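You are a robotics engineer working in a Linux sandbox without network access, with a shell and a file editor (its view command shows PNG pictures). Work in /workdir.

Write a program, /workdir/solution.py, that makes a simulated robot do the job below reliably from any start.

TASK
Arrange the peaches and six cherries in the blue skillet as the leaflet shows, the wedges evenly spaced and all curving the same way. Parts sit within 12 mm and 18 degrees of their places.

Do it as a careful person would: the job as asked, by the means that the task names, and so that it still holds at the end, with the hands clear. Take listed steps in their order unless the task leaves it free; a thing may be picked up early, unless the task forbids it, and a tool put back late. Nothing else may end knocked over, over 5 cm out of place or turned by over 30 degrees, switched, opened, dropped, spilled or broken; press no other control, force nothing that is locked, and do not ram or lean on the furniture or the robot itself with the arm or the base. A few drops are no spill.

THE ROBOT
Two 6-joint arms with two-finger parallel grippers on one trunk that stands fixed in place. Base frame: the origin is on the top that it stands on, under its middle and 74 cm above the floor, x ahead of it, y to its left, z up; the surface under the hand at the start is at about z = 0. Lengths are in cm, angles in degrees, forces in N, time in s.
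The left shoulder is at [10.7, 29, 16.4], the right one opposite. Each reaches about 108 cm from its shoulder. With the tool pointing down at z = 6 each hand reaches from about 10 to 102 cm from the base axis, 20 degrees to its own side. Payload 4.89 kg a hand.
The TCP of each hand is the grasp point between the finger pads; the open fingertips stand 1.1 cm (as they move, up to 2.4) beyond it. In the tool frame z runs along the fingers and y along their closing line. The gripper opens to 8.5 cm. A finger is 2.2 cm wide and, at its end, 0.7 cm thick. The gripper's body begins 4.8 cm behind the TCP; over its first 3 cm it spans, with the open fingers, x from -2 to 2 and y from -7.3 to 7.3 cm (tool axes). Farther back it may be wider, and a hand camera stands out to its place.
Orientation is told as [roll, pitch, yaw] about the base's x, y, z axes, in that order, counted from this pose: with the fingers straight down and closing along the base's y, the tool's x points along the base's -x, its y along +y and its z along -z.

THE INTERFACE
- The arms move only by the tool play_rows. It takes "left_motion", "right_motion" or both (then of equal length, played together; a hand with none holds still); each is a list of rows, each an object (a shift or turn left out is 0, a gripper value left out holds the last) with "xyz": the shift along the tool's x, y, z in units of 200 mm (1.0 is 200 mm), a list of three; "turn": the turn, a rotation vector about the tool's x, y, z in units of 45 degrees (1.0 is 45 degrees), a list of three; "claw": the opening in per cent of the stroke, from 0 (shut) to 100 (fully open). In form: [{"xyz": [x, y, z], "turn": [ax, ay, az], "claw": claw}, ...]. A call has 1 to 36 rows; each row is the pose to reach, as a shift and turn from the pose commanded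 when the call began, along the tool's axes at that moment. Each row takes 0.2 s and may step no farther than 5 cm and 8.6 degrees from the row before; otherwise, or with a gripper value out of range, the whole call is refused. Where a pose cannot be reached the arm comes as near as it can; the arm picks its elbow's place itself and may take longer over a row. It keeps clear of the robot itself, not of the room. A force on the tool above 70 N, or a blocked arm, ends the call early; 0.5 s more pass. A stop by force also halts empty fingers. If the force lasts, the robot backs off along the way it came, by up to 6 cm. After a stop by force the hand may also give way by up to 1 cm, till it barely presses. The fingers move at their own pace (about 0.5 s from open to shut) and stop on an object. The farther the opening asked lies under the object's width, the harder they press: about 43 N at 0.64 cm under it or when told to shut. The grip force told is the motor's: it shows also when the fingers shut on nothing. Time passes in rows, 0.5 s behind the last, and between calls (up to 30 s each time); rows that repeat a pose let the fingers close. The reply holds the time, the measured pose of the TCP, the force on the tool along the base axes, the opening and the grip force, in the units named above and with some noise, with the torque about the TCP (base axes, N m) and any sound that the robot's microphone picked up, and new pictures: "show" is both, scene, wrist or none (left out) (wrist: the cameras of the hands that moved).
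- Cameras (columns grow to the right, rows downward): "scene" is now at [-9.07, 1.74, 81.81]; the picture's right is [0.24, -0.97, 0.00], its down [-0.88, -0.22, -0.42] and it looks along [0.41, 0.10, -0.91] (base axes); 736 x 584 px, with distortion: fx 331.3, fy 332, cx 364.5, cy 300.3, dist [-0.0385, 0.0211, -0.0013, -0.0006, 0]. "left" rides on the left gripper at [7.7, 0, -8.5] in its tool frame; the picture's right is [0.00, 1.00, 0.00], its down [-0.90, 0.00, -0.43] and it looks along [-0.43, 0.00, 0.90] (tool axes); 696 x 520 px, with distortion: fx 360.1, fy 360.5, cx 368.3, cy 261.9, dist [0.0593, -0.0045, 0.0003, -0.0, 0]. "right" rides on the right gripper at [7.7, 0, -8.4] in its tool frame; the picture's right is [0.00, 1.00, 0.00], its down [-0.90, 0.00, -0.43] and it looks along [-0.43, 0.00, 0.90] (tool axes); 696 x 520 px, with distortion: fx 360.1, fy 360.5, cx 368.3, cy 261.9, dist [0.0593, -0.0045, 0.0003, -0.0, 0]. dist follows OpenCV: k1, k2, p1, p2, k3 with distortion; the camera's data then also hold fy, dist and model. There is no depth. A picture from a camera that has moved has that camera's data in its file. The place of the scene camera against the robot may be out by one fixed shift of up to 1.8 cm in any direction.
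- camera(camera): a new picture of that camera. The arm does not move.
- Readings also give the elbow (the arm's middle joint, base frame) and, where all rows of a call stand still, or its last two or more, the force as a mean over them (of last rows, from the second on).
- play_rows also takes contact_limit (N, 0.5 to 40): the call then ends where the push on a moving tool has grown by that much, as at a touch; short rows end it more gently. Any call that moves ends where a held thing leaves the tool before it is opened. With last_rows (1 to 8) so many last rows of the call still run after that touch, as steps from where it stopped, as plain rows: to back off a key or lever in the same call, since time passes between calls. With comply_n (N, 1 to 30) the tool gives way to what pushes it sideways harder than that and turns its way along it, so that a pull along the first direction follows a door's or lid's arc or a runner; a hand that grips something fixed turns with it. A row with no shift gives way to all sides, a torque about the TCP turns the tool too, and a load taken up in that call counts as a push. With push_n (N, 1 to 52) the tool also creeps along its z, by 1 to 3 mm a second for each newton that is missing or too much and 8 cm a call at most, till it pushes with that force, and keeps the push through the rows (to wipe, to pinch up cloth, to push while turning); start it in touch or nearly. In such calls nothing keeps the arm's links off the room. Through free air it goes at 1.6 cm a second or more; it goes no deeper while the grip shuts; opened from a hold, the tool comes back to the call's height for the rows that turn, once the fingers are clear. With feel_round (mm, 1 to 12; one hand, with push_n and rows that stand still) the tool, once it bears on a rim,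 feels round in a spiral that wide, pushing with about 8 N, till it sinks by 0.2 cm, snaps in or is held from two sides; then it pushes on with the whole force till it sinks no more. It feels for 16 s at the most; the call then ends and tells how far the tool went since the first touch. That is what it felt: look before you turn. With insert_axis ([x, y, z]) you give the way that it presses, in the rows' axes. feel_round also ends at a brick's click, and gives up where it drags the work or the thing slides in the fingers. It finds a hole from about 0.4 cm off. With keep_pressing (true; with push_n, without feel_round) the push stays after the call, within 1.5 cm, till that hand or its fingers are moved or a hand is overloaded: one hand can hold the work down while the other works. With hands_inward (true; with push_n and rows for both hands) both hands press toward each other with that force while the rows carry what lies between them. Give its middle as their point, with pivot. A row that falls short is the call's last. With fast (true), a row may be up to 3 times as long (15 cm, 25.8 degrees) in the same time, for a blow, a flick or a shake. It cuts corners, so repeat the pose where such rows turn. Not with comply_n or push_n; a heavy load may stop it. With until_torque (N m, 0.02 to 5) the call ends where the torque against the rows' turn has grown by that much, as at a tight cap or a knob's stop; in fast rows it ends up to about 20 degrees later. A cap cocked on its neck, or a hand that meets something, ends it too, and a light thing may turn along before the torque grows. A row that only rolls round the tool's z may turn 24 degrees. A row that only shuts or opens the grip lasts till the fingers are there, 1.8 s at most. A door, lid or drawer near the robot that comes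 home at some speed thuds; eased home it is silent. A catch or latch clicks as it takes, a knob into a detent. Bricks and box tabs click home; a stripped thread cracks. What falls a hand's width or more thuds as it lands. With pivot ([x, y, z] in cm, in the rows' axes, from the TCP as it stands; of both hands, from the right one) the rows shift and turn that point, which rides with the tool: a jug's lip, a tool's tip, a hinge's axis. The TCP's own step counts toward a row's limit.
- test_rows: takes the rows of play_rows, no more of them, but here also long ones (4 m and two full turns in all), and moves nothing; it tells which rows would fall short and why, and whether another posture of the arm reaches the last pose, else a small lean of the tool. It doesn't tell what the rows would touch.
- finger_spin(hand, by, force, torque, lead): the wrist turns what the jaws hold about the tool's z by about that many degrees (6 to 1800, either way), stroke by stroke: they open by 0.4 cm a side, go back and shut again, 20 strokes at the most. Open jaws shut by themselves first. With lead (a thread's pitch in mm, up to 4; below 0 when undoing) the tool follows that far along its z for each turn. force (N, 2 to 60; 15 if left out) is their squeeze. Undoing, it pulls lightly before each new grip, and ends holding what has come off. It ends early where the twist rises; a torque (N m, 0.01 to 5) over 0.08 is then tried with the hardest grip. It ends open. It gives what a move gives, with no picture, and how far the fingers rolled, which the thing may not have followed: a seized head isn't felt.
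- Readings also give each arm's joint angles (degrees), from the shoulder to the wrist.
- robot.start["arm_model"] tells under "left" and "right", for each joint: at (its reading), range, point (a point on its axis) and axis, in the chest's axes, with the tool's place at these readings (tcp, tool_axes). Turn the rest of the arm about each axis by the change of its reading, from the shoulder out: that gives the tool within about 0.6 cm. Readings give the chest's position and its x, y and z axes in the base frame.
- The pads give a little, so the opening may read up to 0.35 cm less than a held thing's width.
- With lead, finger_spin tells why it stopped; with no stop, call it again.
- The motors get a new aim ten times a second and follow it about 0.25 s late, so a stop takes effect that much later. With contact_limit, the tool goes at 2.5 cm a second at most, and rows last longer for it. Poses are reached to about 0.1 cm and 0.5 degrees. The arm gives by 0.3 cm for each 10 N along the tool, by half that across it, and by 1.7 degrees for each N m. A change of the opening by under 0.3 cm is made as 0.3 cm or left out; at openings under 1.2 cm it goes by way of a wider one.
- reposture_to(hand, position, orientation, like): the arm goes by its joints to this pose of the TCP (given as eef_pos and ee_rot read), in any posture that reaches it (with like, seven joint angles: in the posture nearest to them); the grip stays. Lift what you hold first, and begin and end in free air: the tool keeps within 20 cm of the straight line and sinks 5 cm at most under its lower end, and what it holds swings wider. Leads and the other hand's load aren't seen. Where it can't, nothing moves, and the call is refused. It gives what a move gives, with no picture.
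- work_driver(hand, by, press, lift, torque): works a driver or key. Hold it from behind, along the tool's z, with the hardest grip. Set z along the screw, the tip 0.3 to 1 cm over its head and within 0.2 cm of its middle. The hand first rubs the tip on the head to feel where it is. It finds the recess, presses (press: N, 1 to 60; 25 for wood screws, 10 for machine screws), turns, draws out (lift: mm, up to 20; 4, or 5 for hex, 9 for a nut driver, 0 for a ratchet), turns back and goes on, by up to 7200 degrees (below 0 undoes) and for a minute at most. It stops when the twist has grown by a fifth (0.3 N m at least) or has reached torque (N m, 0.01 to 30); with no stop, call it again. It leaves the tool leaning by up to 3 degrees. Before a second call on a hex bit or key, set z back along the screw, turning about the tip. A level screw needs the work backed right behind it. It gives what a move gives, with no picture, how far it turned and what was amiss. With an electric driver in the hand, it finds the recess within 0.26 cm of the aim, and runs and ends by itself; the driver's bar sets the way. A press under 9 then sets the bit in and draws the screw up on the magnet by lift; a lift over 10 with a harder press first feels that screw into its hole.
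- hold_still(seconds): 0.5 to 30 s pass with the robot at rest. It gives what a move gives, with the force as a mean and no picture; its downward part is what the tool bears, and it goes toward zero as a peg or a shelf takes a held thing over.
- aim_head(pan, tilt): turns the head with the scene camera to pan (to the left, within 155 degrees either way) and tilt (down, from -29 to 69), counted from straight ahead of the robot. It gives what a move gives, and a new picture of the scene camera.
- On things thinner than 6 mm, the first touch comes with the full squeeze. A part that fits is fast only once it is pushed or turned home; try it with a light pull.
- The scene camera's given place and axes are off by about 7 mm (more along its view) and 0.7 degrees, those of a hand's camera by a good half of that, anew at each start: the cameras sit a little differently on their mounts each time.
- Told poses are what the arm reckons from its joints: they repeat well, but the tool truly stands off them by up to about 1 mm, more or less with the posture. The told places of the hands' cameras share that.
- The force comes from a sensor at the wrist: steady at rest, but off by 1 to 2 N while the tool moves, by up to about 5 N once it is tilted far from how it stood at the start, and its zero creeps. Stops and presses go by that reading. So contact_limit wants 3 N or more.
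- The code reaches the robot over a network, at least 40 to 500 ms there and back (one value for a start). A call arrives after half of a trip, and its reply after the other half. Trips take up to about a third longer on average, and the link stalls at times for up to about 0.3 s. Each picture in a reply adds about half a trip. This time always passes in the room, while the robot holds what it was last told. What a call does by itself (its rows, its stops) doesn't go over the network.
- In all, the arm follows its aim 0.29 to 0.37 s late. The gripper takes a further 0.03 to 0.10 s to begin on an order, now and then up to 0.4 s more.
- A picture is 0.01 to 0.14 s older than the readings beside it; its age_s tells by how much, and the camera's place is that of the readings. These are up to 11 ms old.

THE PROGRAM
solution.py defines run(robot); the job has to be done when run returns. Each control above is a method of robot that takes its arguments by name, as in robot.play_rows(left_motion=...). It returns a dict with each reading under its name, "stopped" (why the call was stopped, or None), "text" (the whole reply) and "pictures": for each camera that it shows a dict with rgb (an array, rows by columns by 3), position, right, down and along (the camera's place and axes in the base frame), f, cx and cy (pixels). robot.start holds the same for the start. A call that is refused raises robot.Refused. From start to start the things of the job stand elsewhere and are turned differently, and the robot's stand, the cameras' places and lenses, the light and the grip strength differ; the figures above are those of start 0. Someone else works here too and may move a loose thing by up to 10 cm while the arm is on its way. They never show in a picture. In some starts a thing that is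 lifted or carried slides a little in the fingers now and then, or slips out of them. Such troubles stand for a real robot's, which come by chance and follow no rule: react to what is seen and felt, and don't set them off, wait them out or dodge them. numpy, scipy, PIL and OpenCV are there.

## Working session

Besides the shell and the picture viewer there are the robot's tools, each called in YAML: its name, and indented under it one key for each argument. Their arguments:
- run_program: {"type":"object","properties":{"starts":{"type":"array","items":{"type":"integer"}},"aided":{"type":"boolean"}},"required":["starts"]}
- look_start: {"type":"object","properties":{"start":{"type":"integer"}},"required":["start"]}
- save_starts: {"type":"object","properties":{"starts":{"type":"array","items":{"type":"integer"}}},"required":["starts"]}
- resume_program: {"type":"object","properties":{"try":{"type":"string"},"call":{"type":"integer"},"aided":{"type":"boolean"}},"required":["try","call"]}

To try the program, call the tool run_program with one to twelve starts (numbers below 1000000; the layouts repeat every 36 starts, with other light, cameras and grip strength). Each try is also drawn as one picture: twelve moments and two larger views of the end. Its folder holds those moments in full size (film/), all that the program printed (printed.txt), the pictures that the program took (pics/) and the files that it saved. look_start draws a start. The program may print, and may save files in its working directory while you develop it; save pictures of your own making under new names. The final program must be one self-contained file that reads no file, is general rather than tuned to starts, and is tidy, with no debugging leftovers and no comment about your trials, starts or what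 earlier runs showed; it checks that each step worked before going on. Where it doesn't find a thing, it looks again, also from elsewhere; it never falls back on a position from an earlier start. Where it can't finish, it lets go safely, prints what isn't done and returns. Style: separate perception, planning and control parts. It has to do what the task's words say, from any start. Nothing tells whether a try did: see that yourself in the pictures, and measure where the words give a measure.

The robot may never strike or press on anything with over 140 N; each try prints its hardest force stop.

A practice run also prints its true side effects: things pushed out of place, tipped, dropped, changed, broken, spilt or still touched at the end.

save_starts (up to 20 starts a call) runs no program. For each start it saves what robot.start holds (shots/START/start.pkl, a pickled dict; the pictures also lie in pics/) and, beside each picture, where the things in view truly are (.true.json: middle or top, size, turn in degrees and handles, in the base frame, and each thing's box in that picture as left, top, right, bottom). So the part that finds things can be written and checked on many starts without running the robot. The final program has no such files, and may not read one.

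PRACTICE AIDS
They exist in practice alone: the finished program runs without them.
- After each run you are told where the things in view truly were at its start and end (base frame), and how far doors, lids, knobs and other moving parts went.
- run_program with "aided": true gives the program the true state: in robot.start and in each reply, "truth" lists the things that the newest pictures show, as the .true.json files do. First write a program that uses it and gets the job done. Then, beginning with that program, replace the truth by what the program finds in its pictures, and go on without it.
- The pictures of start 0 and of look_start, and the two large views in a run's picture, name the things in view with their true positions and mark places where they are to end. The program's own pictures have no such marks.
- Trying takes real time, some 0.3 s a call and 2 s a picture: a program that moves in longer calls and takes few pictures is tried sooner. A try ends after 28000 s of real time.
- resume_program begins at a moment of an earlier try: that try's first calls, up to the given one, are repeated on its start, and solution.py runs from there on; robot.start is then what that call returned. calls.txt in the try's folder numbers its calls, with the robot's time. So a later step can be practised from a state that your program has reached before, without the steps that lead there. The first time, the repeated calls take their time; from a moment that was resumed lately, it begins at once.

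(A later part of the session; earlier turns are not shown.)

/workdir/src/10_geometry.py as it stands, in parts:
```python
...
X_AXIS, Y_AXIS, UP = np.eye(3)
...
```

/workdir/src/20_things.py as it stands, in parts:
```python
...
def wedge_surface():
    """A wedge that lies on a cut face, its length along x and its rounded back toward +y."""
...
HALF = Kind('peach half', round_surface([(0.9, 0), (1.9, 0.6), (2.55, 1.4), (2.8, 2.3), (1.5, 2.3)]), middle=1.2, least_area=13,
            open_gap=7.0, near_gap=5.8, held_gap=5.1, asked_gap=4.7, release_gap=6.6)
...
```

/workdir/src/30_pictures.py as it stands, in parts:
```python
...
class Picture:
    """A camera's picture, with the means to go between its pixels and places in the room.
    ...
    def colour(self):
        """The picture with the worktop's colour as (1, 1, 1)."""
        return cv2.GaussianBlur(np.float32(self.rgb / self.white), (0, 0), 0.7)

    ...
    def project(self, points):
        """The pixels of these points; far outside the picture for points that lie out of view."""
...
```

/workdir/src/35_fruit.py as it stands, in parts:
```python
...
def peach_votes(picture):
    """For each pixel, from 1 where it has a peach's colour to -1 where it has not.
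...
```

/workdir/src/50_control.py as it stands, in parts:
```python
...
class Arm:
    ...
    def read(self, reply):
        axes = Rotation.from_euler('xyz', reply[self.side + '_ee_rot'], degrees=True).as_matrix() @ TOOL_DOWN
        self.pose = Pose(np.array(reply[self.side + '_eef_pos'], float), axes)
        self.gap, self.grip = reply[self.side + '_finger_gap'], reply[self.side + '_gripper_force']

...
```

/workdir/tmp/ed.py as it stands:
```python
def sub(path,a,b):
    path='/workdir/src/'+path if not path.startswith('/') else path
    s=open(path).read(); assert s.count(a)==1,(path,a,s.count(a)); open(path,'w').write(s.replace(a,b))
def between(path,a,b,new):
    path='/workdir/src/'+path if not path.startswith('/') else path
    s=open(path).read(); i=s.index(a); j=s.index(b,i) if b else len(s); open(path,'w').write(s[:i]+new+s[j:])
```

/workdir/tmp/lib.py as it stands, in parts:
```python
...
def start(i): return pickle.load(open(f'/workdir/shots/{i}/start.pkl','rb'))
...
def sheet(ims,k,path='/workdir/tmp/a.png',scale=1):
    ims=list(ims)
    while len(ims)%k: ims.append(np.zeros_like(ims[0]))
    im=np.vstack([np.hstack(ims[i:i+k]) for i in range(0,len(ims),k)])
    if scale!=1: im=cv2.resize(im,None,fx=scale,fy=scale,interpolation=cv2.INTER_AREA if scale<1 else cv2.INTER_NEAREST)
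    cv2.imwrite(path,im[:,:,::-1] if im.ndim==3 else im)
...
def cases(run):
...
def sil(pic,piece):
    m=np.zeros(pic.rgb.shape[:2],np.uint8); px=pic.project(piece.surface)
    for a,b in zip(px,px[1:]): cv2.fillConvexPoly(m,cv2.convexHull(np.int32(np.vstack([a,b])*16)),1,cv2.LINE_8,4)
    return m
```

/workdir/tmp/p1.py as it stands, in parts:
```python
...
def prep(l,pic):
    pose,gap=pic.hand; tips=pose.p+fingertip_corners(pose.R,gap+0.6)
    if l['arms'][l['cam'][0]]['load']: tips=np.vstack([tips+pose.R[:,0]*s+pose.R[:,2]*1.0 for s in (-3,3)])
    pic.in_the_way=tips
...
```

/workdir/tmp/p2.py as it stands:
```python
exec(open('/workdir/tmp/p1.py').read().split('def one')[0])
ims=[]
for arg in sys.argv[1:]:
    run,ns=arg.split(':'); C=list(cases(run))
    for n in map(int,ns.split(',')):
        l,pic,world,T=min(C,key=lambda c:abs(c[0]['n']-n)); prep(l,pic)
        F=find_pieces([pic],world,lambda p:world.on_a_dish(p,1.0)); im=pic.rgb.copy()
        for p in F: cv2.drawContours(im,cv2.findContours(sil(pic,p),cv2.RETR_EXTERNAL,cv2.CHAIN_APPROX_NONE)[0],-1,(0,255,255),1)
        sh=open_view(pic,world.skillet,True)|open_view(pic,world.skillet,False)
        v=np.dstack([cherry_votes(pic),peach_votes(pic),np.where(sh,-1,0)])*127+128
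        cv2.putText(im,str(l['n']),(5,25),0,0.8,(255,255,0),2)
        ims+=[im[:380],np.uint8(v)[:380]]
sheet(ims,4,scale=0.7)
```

View /workdir/tmp/a.png

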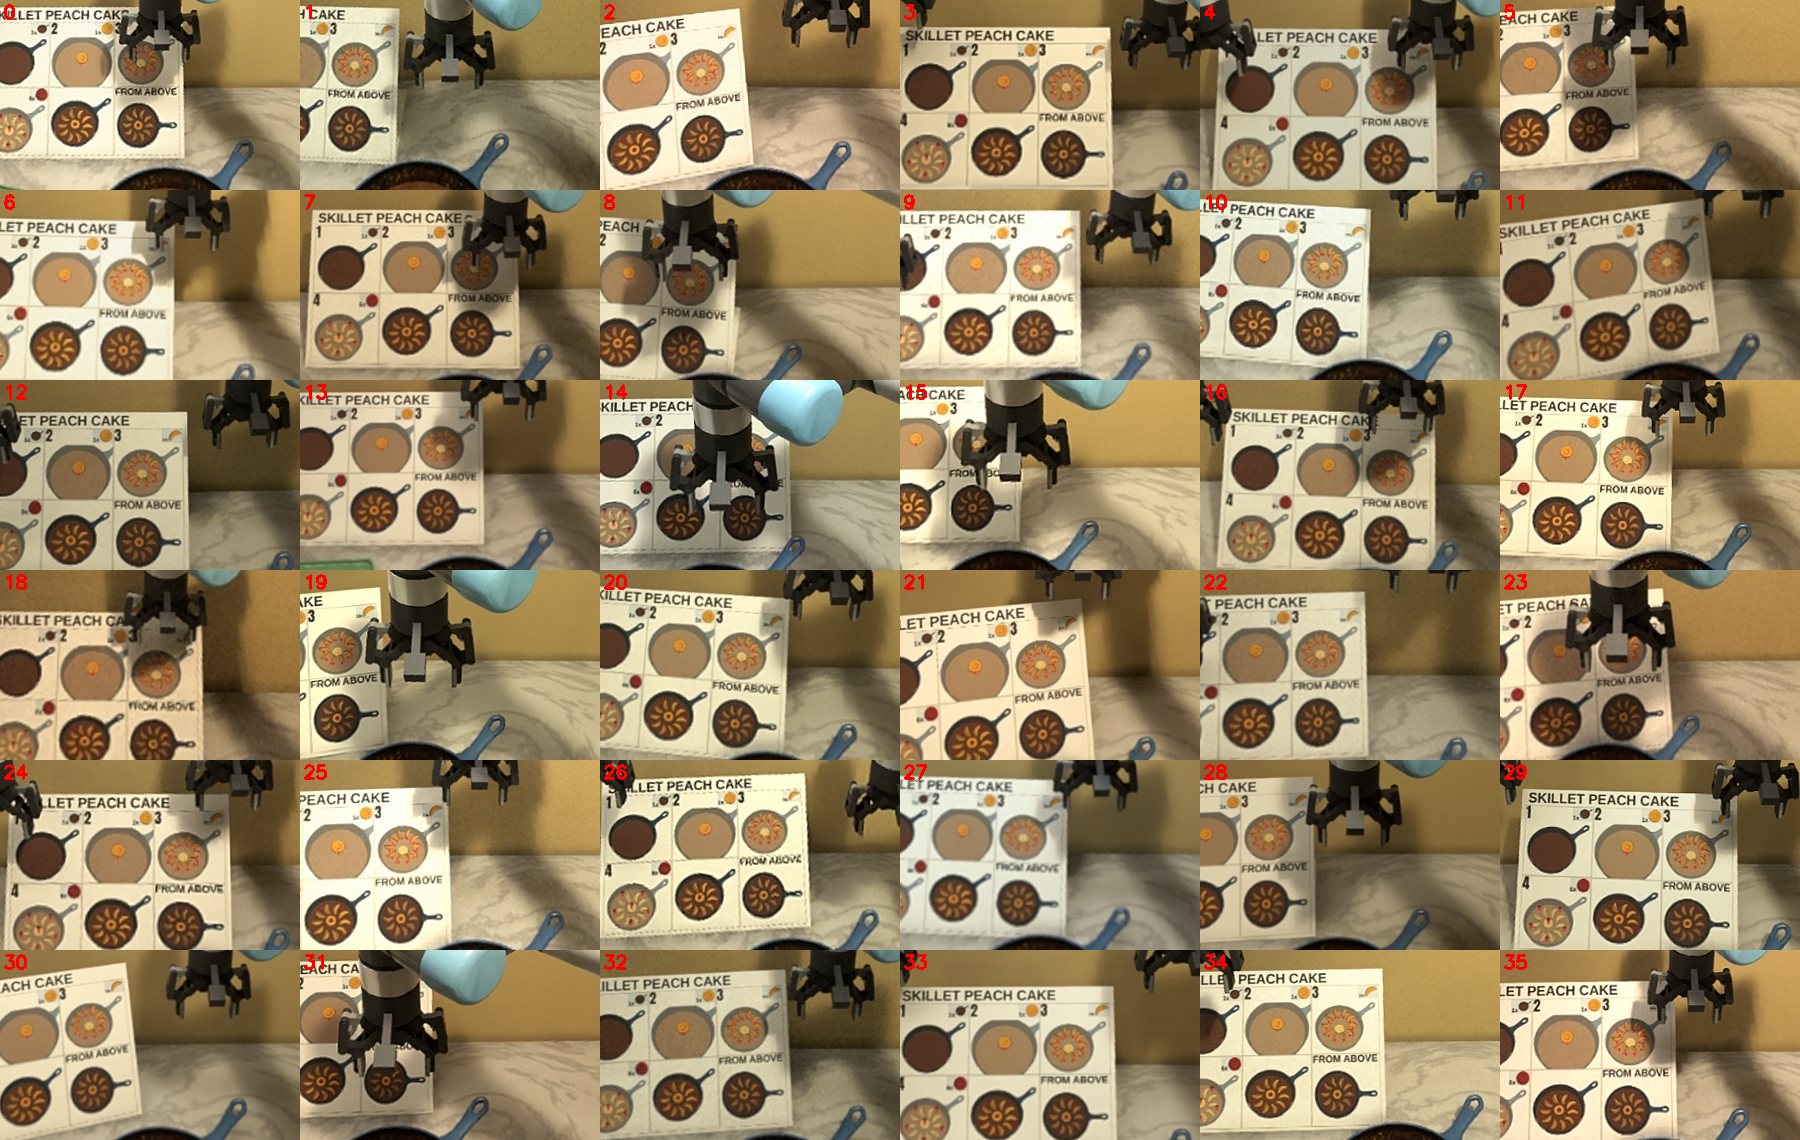

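```bash
cd /workdir && python3 - <<'E'
exec(open('/workdir/tmp/lib.py').read())
def rect(s):
    st=start(s); p=Picture(st['pictures']['scene'],white=np.ones(3)); l=np.radians(22)
    n=np.array([1,0,0.]); eu=np.array([0,-1,0.]); ev=n*np.sin(l)+UP*np.cos(l)
    U,V=np.meshgrid(np.arange(-40,30,0.1),np.arange(22,-6,-0.1))
    P=np.array([54,0,0])+U[...,None]*eu+V[...,None]*ev
    return cv2.remap(p.rgb,np.float32(p.project(P)),None,cv2.INTER_CUBIC)
R=[rect(s) for s in range(36)]
# template: lower right panel of layout 26 (x=144/0.5.. in the 0.2 montage)
cx,cy=int((746-600)*2+100),int((894-760)*2-120)
T=R[26][cy-45:cy+45,cx-45:cx+45]; ims=[]
for s,im in enumerate(R):
    r=cv2.matchTemplate(im[...,0],T[...,0],cv2.TM_CCOEFF_NORMED); y,x=np.unravel_index(r.argmax(),r.shape)
    c=im[y:y+90,x:x+90]; ims.append(cv2.resize(c,None,fx=1.6,fy=1.6,interpolation=cv2.INTER_CUBIC))
sheet(ims,9)
E
```

```text
(no output)
```

View /workdir/tmp/a.png

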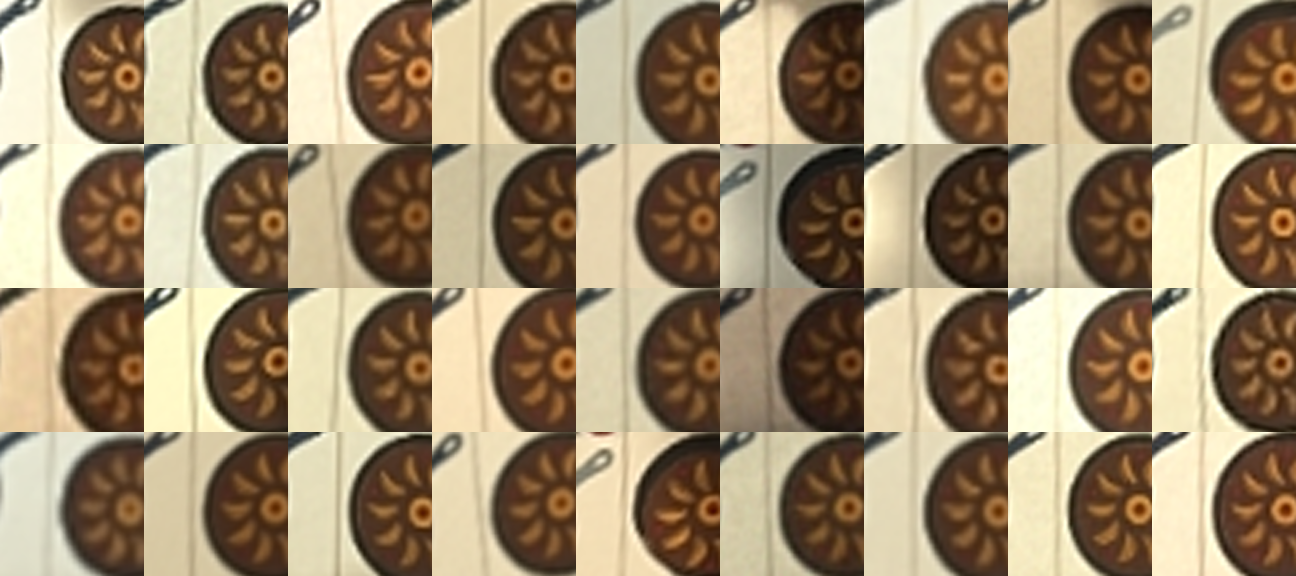

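```bash
cd /workdir && python3 - <<'E'
exec(open('/workdir/tmp/ed.py').read())
between('20_things.py','def wedge_surface','def round_surface','''def wedge_surface():
    """A wedge that lies on a cut face, its length along x and its rounded back toward +y."""
    x = np.linspace(-3.0, 3.0, 13)[:, None]
    outer = np.sqrt(3.24 ** 2 - x ** 2) - 0.68
    inner = np.minimum(outer, 0.63 * (1 - (x / 3.0) ** 2))
    radius = np.hstack([inner, (inner + outer) / 2, outer, outer, outer, outer, (inner + outer) / 2, inner])
    angle = np.radians([0, 0, 0, 17, 33, 50, 50, 50])
    return np.dstack([x + 0 * radius, radius * np.cos(angle) - 1.28, radius * np.sin(angle)])


''')
E
OMP_NUM_THREADS=1 python3 tmp/p2.py 032_start15:47,262,269,296 032_start13:650,423
```

```text
(no output)
```

View /workdir/tmp/a.png

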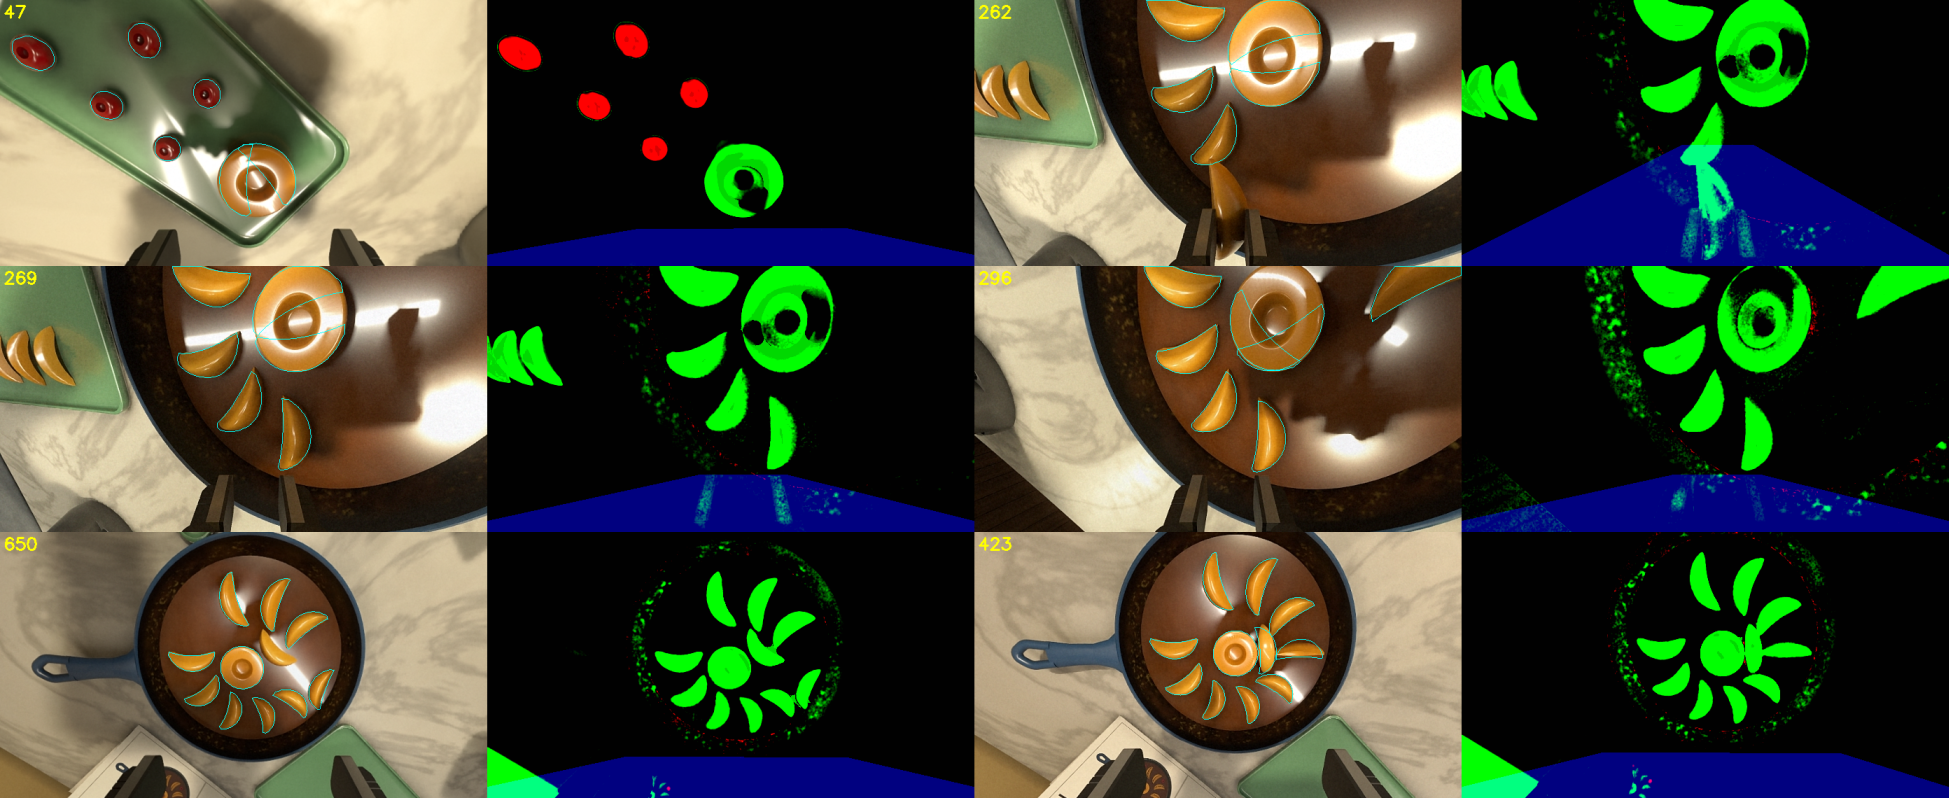

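```bash
cd /workdir && cat > tmp/p4.py <<'E'
exec(open('/workdir/tmp/p1.py').read().split('def one')[0])
C=list(cases('032_start15')); ims=[]
for n in (47,262,296):
    l,pic,world,T=min(C,key=lambda c:abs(c[0]['n']-n)); prep(l,pic)
    h=[t for t in T if t.kind is HALF][0]; m=sil(pic,h); m=cv2.erode(m,np.ones((7,7)))>0
    v=peach_votes(pic); bad=m&(v<0)
    print(n,pic.white,bad.sum()/m.sum())
    idx=np.argwhere(bad); idx=idx[np.random.RandomState(0).choice(len(idx),8)]
    for y,x in idx:
        r,g,b=pic.colour[y,x]; print(pic.rgb[y,x],pic.colour[y,x],'%.2f %.2f'%(g*g-b*b,r*r-g*g))
    y,x=np.int32(np.argwhere(m).mean(0)); y=max(y,90)
    ims+=[pic.rgb[y-90:y+90,x-90:x+90],np.uint8(np.dstack([v]*3)*127+128)[y-90:y+90,x-90:x+90]]
sheet(ims,6,scale=1.5)
E
python3 tmp/p4.py
```

```text
47 [182.22 165.05 131.16] 0.25117312916769574
[165 114  65] [0.93 0.71 0.52] 0.23 0.35
[169 116  66] [0.93 0.7  0.5 ] 0.25 0.37
[255 232 201] [1.37 1.39 1.52] -0.36 -0.05
[123  60   9] [0.67 0.37 0.07] 0.13 0.32
[255 242 213] [1.39 1.43 1.58] -0.44 -0.13
[174 138 102] [1.03 0.92 0.88] 0.07 0.22
[239 198 156] [1.31 1.21 1.21] 0.01 0.25
[129  66  19] [0.71 0.41 0.15] 0.14 0.34
262 [214.36 197.47 160.17] 0.27725149234362834
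[255 229 188] [1.19 1.16 1.17] -0.04 0.07
[178 117  57] [0.84 0.61 0.37] 0.24 0.33
[209 162 107] [1.01 0.88 0.75] 0.22 0.24
[255 255 255] [1.19 1.29 1.59] -0.86 -0.26
[255 255 250] [1.19 1.29 1.56] -0.77 -0.25
[147  84  26] [0.68 0.42 0.16] 0.15 0.29
[244 202 152] [1.14 1.02 0.95] 0.15 0.25
[216 168 123] [1.   0.84 0.76] 0.14 0.28
296 [214.36 197.47 160.17] 0.35722139577000195
[200 158 114] [0.93 0.79 0.71] 0.13 0.24
[180 134  84] [0.84 0.68 0.52] 0.18 0.25
[203 162 126] [0.95 0.83 0.78] 0.07 0.22
[177 122  71] [0.82 0.62 0.44] 0.19 0.29
[140  93  48] [0.66 0.47 0.29] 0.13 0.21
[138  86  39] [0.64 0.44 0.24] 0.13 0.22
[244 226 202] [1.12 1.13 1.25] -0.29 -0.02
[173 118  60] [0.81 0.6  0.37] 0.22 0.29
```

View /workdir/tmp/a.png

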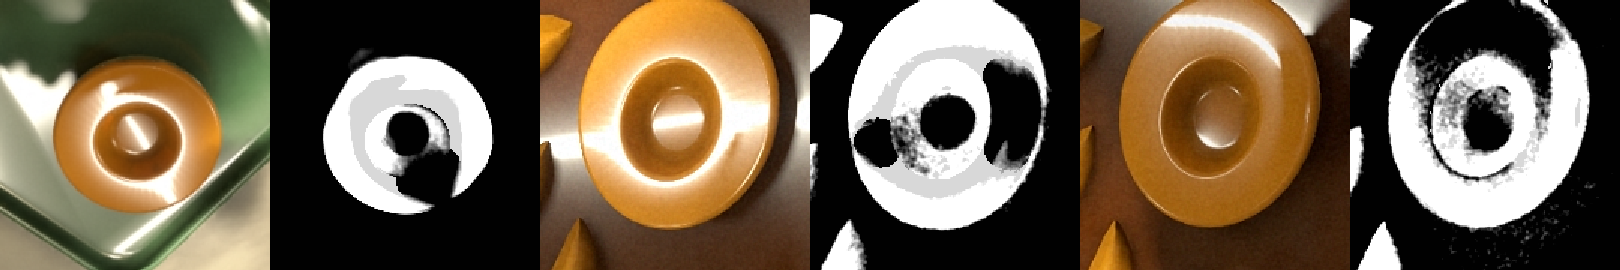

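```bash
cd /workdir && grep -n -B14 "slipped" runs/032_start13/trace.txt | grep -v "^--" | cut -c1-170 | awk 'NR<=75'
```

```text
235- 187  217.0        . l 1 [35.61 18.64  6.51] gap 3.00 grip 0.1 F [-0.6 -0.8  1.6]  
236- 188  219.8        . l 11 [35.64 18.64  3.91] gap 3.00 grip 0.0 F [-0.5 -0.9  1. ]  
237- 188  219.8        -> 0.00
238- 189  221.6       . l 11 [35.65 18.66  3.5 ] gap 3.00 grip 0.0 F [-0.6 -0.5  1.8] stopped in row 6 (left hand): the force on the tool changed by as much as was asked;
239- 190  222.4       . l 1 [35.59 18.75  3.68] gap 3.00 grip 0.1 F [-0.3 -1.   1.4]  
240- 191  223.3       . l 1 [35.58 18.74  3.58] gap 2.28 grip 0.0 F [-1.1 -0.3  0.7]  
241- 192  224.8       . l 1 [35.59 18.76  3.48] gap 1.88 grip 0.1 F [-0.8 -1.6  1.6]  
242- 193  225.7       . l 1 [35.6  18.73  3.39] gap 1.88 grip 0.1 F [-0.8 -1.4  1.1]  
243- 194  226.7       . l 1 [35.6  18.73  3.4 ] gap 1.60 grip 6.8 F [-0.8 -1.3  0.9]  
244- 195  228.0       . l 3 [35.56 18.76  5.94] gap 1.60 grip 7.0 F [-1.5 -1.   1.2]  
245- 196  229.1       . l 2 [35.54 18.75 11.03] gap 1.60 grip 6.7 F [ 0.5 -0.7  0.9]  
246- 196  229.1      -> True
247- 196  229.1     deliver left Hold(spin=0, tilt=26, toward=90, cost=0.0) 1 4
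248- 199  232.3      . l 17 [32.73  7.43 11.02] gap 1.25 grip 0.0 F [-1.1 -0.5  0.4] stopped in row 13 (left hand): the held thing left the tool; the commanded pose is no
249: 199  232.3      TROUBLE the peach wedge slipped out of the jaws
250: 199  232.3     TROUBLE the peach wedge slipped out of the jaws
510- 401  494.9        . l 1 [34.61 40.73  6.58] gap 3.00 grip 0.1 F [-0.5 -0.5  1.2]  
511- 402  497.7        . l 11 [34.63 40.76  3.97] gap 3.00 grip 0.2 F [-0.8 -0.7  1.5]  
512- 402  497.7        -> 0.00
513- 403  499.6       . l 11 [34.62 40.74  3.5 ] gap 3.00 grip 0.1 F [-0.1 -0.4  1.9] stopped in row 7 (left hand): the force on the tool changed by as much as was asked;
514- 404  500.5       . l 1 [34.6  40.64  3.6 ] gap 3.00 grip 0.0 F [ 0.  -0.1  0.8]  
515- 405  501.4       . l 1 [34.6  40.76  3.49] gap 2.32 grip 0.1 F [-0.7  0.1  1. ]  
516- 406  502.4       . l 1 [34.6  40.76  3.48] gap 1.92 grip 0.1 F [-0.7 -0.3  1.2]  
517- 407  503.3       . l 1 [34.6  40.77  3.39] gap 1.92 grip 0.1 F [-0.6 -0.8  0.9]  
518- 408  504.4       . l 1 [34.6  40.77  3.39] gap 1.55 grip 7.8 F [-0.9 -0.5  1.6]  
519- 409  505.6       . l 3 [34.59 40.74  5.89] gap 1.55 grip 8.6 F [-0.9 -0.1  1. ]  
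520- 410  506.7       . l 2 [34.61 40.71 10.98] gap 1.55 grip 8.2 F [-0.9 -0.5  0.9]  
521- 410  506.7      -> True
522- 410  506.7     deliver left Hold(spin=0, tilt=26, toward=90, cost=0.0) 1 9
523- 413  510.4      . l 17 [37.44 -7.17 10.96] gap 1.20 grip 0.1 F [0.5 0.3 1.8] stopped in row 16 (left hand): the held thing left the tool; the commanded pose is now t
524: 413  510.4      TROUBLE the peach wedge slipped out of the jaws
525: 413  510.4     TROUBLE the peach wedge slipped out of the jaws
807- 617  719.1       . l 1 [27.5  1.8  4. ] gap 3.00 grip 0.0 F [-0.8  0.9 -1.2]  
808- 618  720.0       . l 1 [27.5   1.77  3.93] gap 2.32 grip 0.2 F [ 0.   0.8 -0.5]  
809- 619  721.1       . l 1 [27.5   1.77  3.93] gap 1.92 grip 0.1 F [-0.3  0.5 -0.4]  
810- 620  722.0       . l 1 [27.48  1.79  3.8 ] gap 1.92 grip 0.1 F [ 0.7  0.8 -0.7]  
811- 621  723.0       . l 1 [27.49  1.75  3.88] gap 1.64 grip 8.8 F [0.2 0.8 1.3]  
812- 622  724.3       . l 3 [27.46  1.77  6.34] gap 1.64 grip 9.3 F [-0.1  1.5 -1.3]  
813- 623  725.4       . l 2 [27.43  1.78 10.99] gap 1.64 grip 9.3 F [-0.3  0.5 -1.3]  
814- 623  725.4      -> True
815- 623  725.4     deliver left Hold(spin=180, tilt=26, toward=90, cost=0.3) 1 5
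816- 626  726.9      . l 4 [28.34  1.21 11.01] gap 1.64 grip 8.7 F [ 0.2  1.4 -1.2]  
817- 627  726.9      put [wedge[29.19  2.23  0.9 ]/138 s180 t26 c0.0]
818- 627  726.9       descend P[28.28  1.23  3.9 ]
819- 628  727.9        . l 1 [28.34  1.21 11.02] gap 1.64 grip 9.2 F [ 0.1  1.3 -1.1]  
820- 629  730.3        . l 2 [28.31  1.25  6.53] gap 1.20 grip 0.1 F [-0.4  1.  -1.1] stopped in row 2 (left hand): the held thing left the tool; the commanded pose is no
821: 629  730.3        TROUBLE the peach wedge slipped out of the jaws
822: 629  730.3       TROUBLE the peach wedge slipped out of the jaws
823: 629  730.3      TROUBLE the peach wedge slipped out of the jaws
824: 629  730.3     TROUBLE the peach wedge slipped out of the jaws
863- 664  765.6       -> wedge[30.2  6.1  0.9]/-147
864- 664  765.6      take [wedge[30.2  6.1  0.9]/-147 s0 t26 c1.8]
865- 664  765.6       descend P[30.92  5.    4.34]
866- 665  766.6        . l 1 [30.92  5.01 10.98] gap 3.04 grip 0.0 F [ 1.1  1.8 -0.6]  
867- 666  768.9        . l 1 [30.91  4.97  6.91] gap 3.04 grip 0.0 F [ 0.7  1.3 -0.1]  
868- 667  771.7        . l 11 [30.96  4.98  4.33] gap 3.04 grip 0.0 F [ 1.8  1.9 -0.9]  
869- 667  771.7        -> 0.00
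870- 668  773.8       . l 11 [30.96  4.97  3.92] gap 3.04 grip 0.0 F [0.8 2.1 0.2] stopped in row 7 (left hand): the force on the tool changed by as much as was asked; th
871- 669  774.6       . l 1 [30.85  5.05  4.  ] gap 3.04 grip 0.0 F [ 1.4  1.6 -0.6]  
872- 670  775.5       . l 1 [30.87  4.95  3.9 ] gap 2.37 grip 0.0 F [ 1.   1.4 -0.7]  
873- 671  776.6       . l 1 [30.87  4.95  3.9 ] gap 1.96 grip 0.1 F [ 0.9  1.6 -0.5]  
874- 672  777.4       . l 1 [30.96  4.95  3.81] gap 1.96 grip 0.0 F [ 1.2  1.5 -0.8]  
875- 673  778.5       . l 1 [30.86  4.93  3.81] gap 1.55 grip 6.4 F [1.5 1.6 0.2]  
876- 674  779.6       . l 3 [30.85  4.98  6.26] gap 1.25 grip 0.0 F [ 1.5  2.5 -0.9] stopped in row 3 (left hand): the held thing left the tool; the commanded pose is now
877: 674  779.6       TROUBLE the peach wedge slipped out of the jaws
878: 674  779.6      TROUBLE the peach wedge slipped out of the jaws
879: 674  779.6     TROUBLE the peach wedge slipped out of the jaws
```

```bash
cd /workdir && sed -n '/^ *1[0-9][0-9] /p' runs/032_start15/trace.txt | sed -n 20,85p | cut -c1-150
```

```text
 114  139.6       . l 1 [43.48 31.9   3.55] gap 2.27 grip 0.1 F [0.2 0.2 0.3]  
 115  141.1       . l 1 [43.46 31.9   3.45] gap 1.89 grip 0.0 F [0.2 0.2 0.1]  
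 116  141.9       . l 1 [43.46 31.9   3.46] gap 1.89 grip 0.1 F [0.4 0.4 0.6]  
 117  143.0       . l 1 [43.4  31.89  3.44] gap 1.52 grip 7.2 F [0.3 0.  1.1]  
 118  144.3       . l 3 [43.43 31.89  5.85] gap 1.52 grip 7.5 F [ 0.3  0.4 -0.5]  
 119  145.4       . l 2 [43.4  31.86 11.01] gap 1.52 grip 7.9 F [ 0.4  0.5 -0.2]  
 119  145.4      -> True
 119  145.4     deliver left Hold(spin=180, tilt=26, toward=90, cost=0.3) 1 5
 122  152.6      . l 32 [28.31 11.23 11.  ] gap 1.52 grip 8.5 F [ 0.9  1.3 -0.5]  
 123  152.6      put [wedge[29.12 12.39  0.9 ]/138 s180 t26 c0.0]
 123  152.6       descend P[28.22 11.39  3.9 ]
 124  153.7        . l 1 [28.31 11.23 11.01] gap 1.52 grip 8.0 F [ 1.1  1.2 -0.2]  
 125  156.1        . l 2 [28.29 11.33  6.51] gap 1.52 grip 7.8 F [ 1.2  1.  -0.4]  
 126  159.0        . l 11 [28.31 11.32  3.88] gap 1.52 grip 7.6 F [ 1.2  1.3 -0.2]  
 126  159.0        -> 0.00
 127  160.1       . l 1 [28.31 11.33  3.88] gap 2.37 grip 0.1 F [ 1.   1.2 -0.4]  
 128  161.6       . l 4 [28.31 11.32  6.35] gap 2.37 grip 0.1 F [ 1.1  1.3 -1. ]  
 129  162.6       . l 2 [28.28 11.29 11.01] gap 2.37 grip 0.1 F [ 1.1  1.  -1.3]  
 129  162.6       -> True
 130  162.6      note_pieces 
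 130  162.6       -> <5>
 130  162.6    advance 1 <8> <8>
 134  162.6     fetch left wedge[44.1 47.1  0.5]/3 [wedge[44.1 47.1  0.5]/3 s0 t26 c0.0]
 136  166.8      . l 14 [43.95 48.42 11.01] gap 2.96 grip 0.0 F [-0.2  0.4 -0.4]  
 136  166.8      look_again left wedge[44.1 47.1  0.5]/3
 137  166.8       note_pieces 
 137  166.8        -> <8>
 137  166.8       -> wedge[44.1 47.1  0.5]/3
 137  166.8      take [wedge[44.1 47.1  0.5]/3 s0 t26 c0.0]
 137  166.8       descend P[44.03 48.41  3.94]
 138  167.8        . l 1 [43.94 48.4  11.02] gap 2.96 grip 0.0 F [ 0.4  0.4 -0.2]  
 139  170.3        . l 1 [43.96 48.37  6.56] gap 2.96 grip 0.0 F [ 0.2 -0.3  0.4]  
 140  173.1        . l 11 [44.   48.4   3.99] gap 2.96 grip 0.1 F [0.2 0.1 0.3]  
 140  173.1        -> 0.00
 141  175.1       . l 11 [44.01 48.43  3.49] gap 2.96 grip 0.1 F [-0.1  0.2  0.4] stopped in row 7 (left hand): the force on the tool changed by as mu
 142  176.0       . l 1 [44.03 48.3   3.58] gap 2.96 grip 0.1 F [-0.1  0.3  0.1]  
 143  177.5       . l 1 [44.03 48.3   3.57] gap 2.27 grip 0.1 F [-0.2  0.2  0.4]  
 144  178.4       . l 1 [43.99 48.43  3.46] gap 1.89 grip 0.1 F [0.1 0.4 0.5]  
 145  179.2       . l 1 [44.01 48.42  3.37] gap 1.89 grip 0.0 F [0.5 0.  0.4]  
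 146  180.3       . l 1 [44.01 48.43  3.37] gap 1.52 grip 10.3 F [0.2 0.7 0.4]  
 147  181.6       . l 3 [44.  48.4  5.9] gap 1.52 grip 10.3 F [-0.1  0.4 -0.6]  
 148  182.7       . l 2 [43.93 48.37 11.03] gap 1.52 grip 10.0 F [ 0.6  0.5 -0.7]  
 148  182.7      -> True
 148  182.7     deliver left Hold(spin=0, tilt=26, toward=90, cost=0.0) 1 0
 151  186.4      . l 14 [41.5   2.86 10.99] gap 1.52 grip 9.6 F [ 0.2 -0.2  0.2]  
 152  186.4      put [wedge[40.66  1.89  0.9 ]/-42 s0 t26 c0.6]
 152  186.4       descend P[41.57  2.89  3.9 ]
 153  187.4        . l 1 [41.49  2.86 10.99] gap 1.52 grip 10.3 F [ 0.1 -0.2 -0.1]  
 154  189.9        . l 2 [41.54  2.83  6.47] gap 1.52 grip 10.0 F [ 0.5 -0.4  0.9]  
 155  192.8        . l 11 [41.53  2.83  3.92] gap 1.52 grip 10.0 F [ 0.1 -0.4  0.7]  
 155  192.8        -> 0.00
 156  193.8       . l 1 [41.53  2.83  3.92] gap 2.43 grip 0.1 F [ 0.  -0.3  0.6]  
 157  195.3       . l 4 [41.52  2.85  6.4 ] gap 2.43 grip 0.1 F [ 0.6 -0.2  0.3]  
 158  196.4       . l 2 [41.49  2.88 11.  ] gap 2.43 grip 0.0 F [0.  0.2 0.2]  
 158  196.4       -> True
 159  196.4      note_pieces 
 159  196.4       -> <8>
 159  196.4    advance 1 <7> <7>
 161  196.4     fetch left wedge[43.7 36.1  0.5]/-5 [wedge[43.7 36.1  0.5]/-5 s0 t26 c0.0]
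 163  199.9      . l 11 [43.76 37.4  11.  ] gap 3.04 grip 0.0 F [ 0.3 -0.5 -0.3]  
 163  199.9      look_again left wedge[43.7 36.1  0.5]/-5
 164  199.9       note_pieces 
 164  199.9        -> <9>
 164  199.9       -> wedge[43.7 36.1  0.5]/-5
 164  199.9      take [wedge[43.7 36.1  0.5]/-5 s0 t26 c0.0]
 164  199.9       descend P[43.81 37.41  3.94]
```

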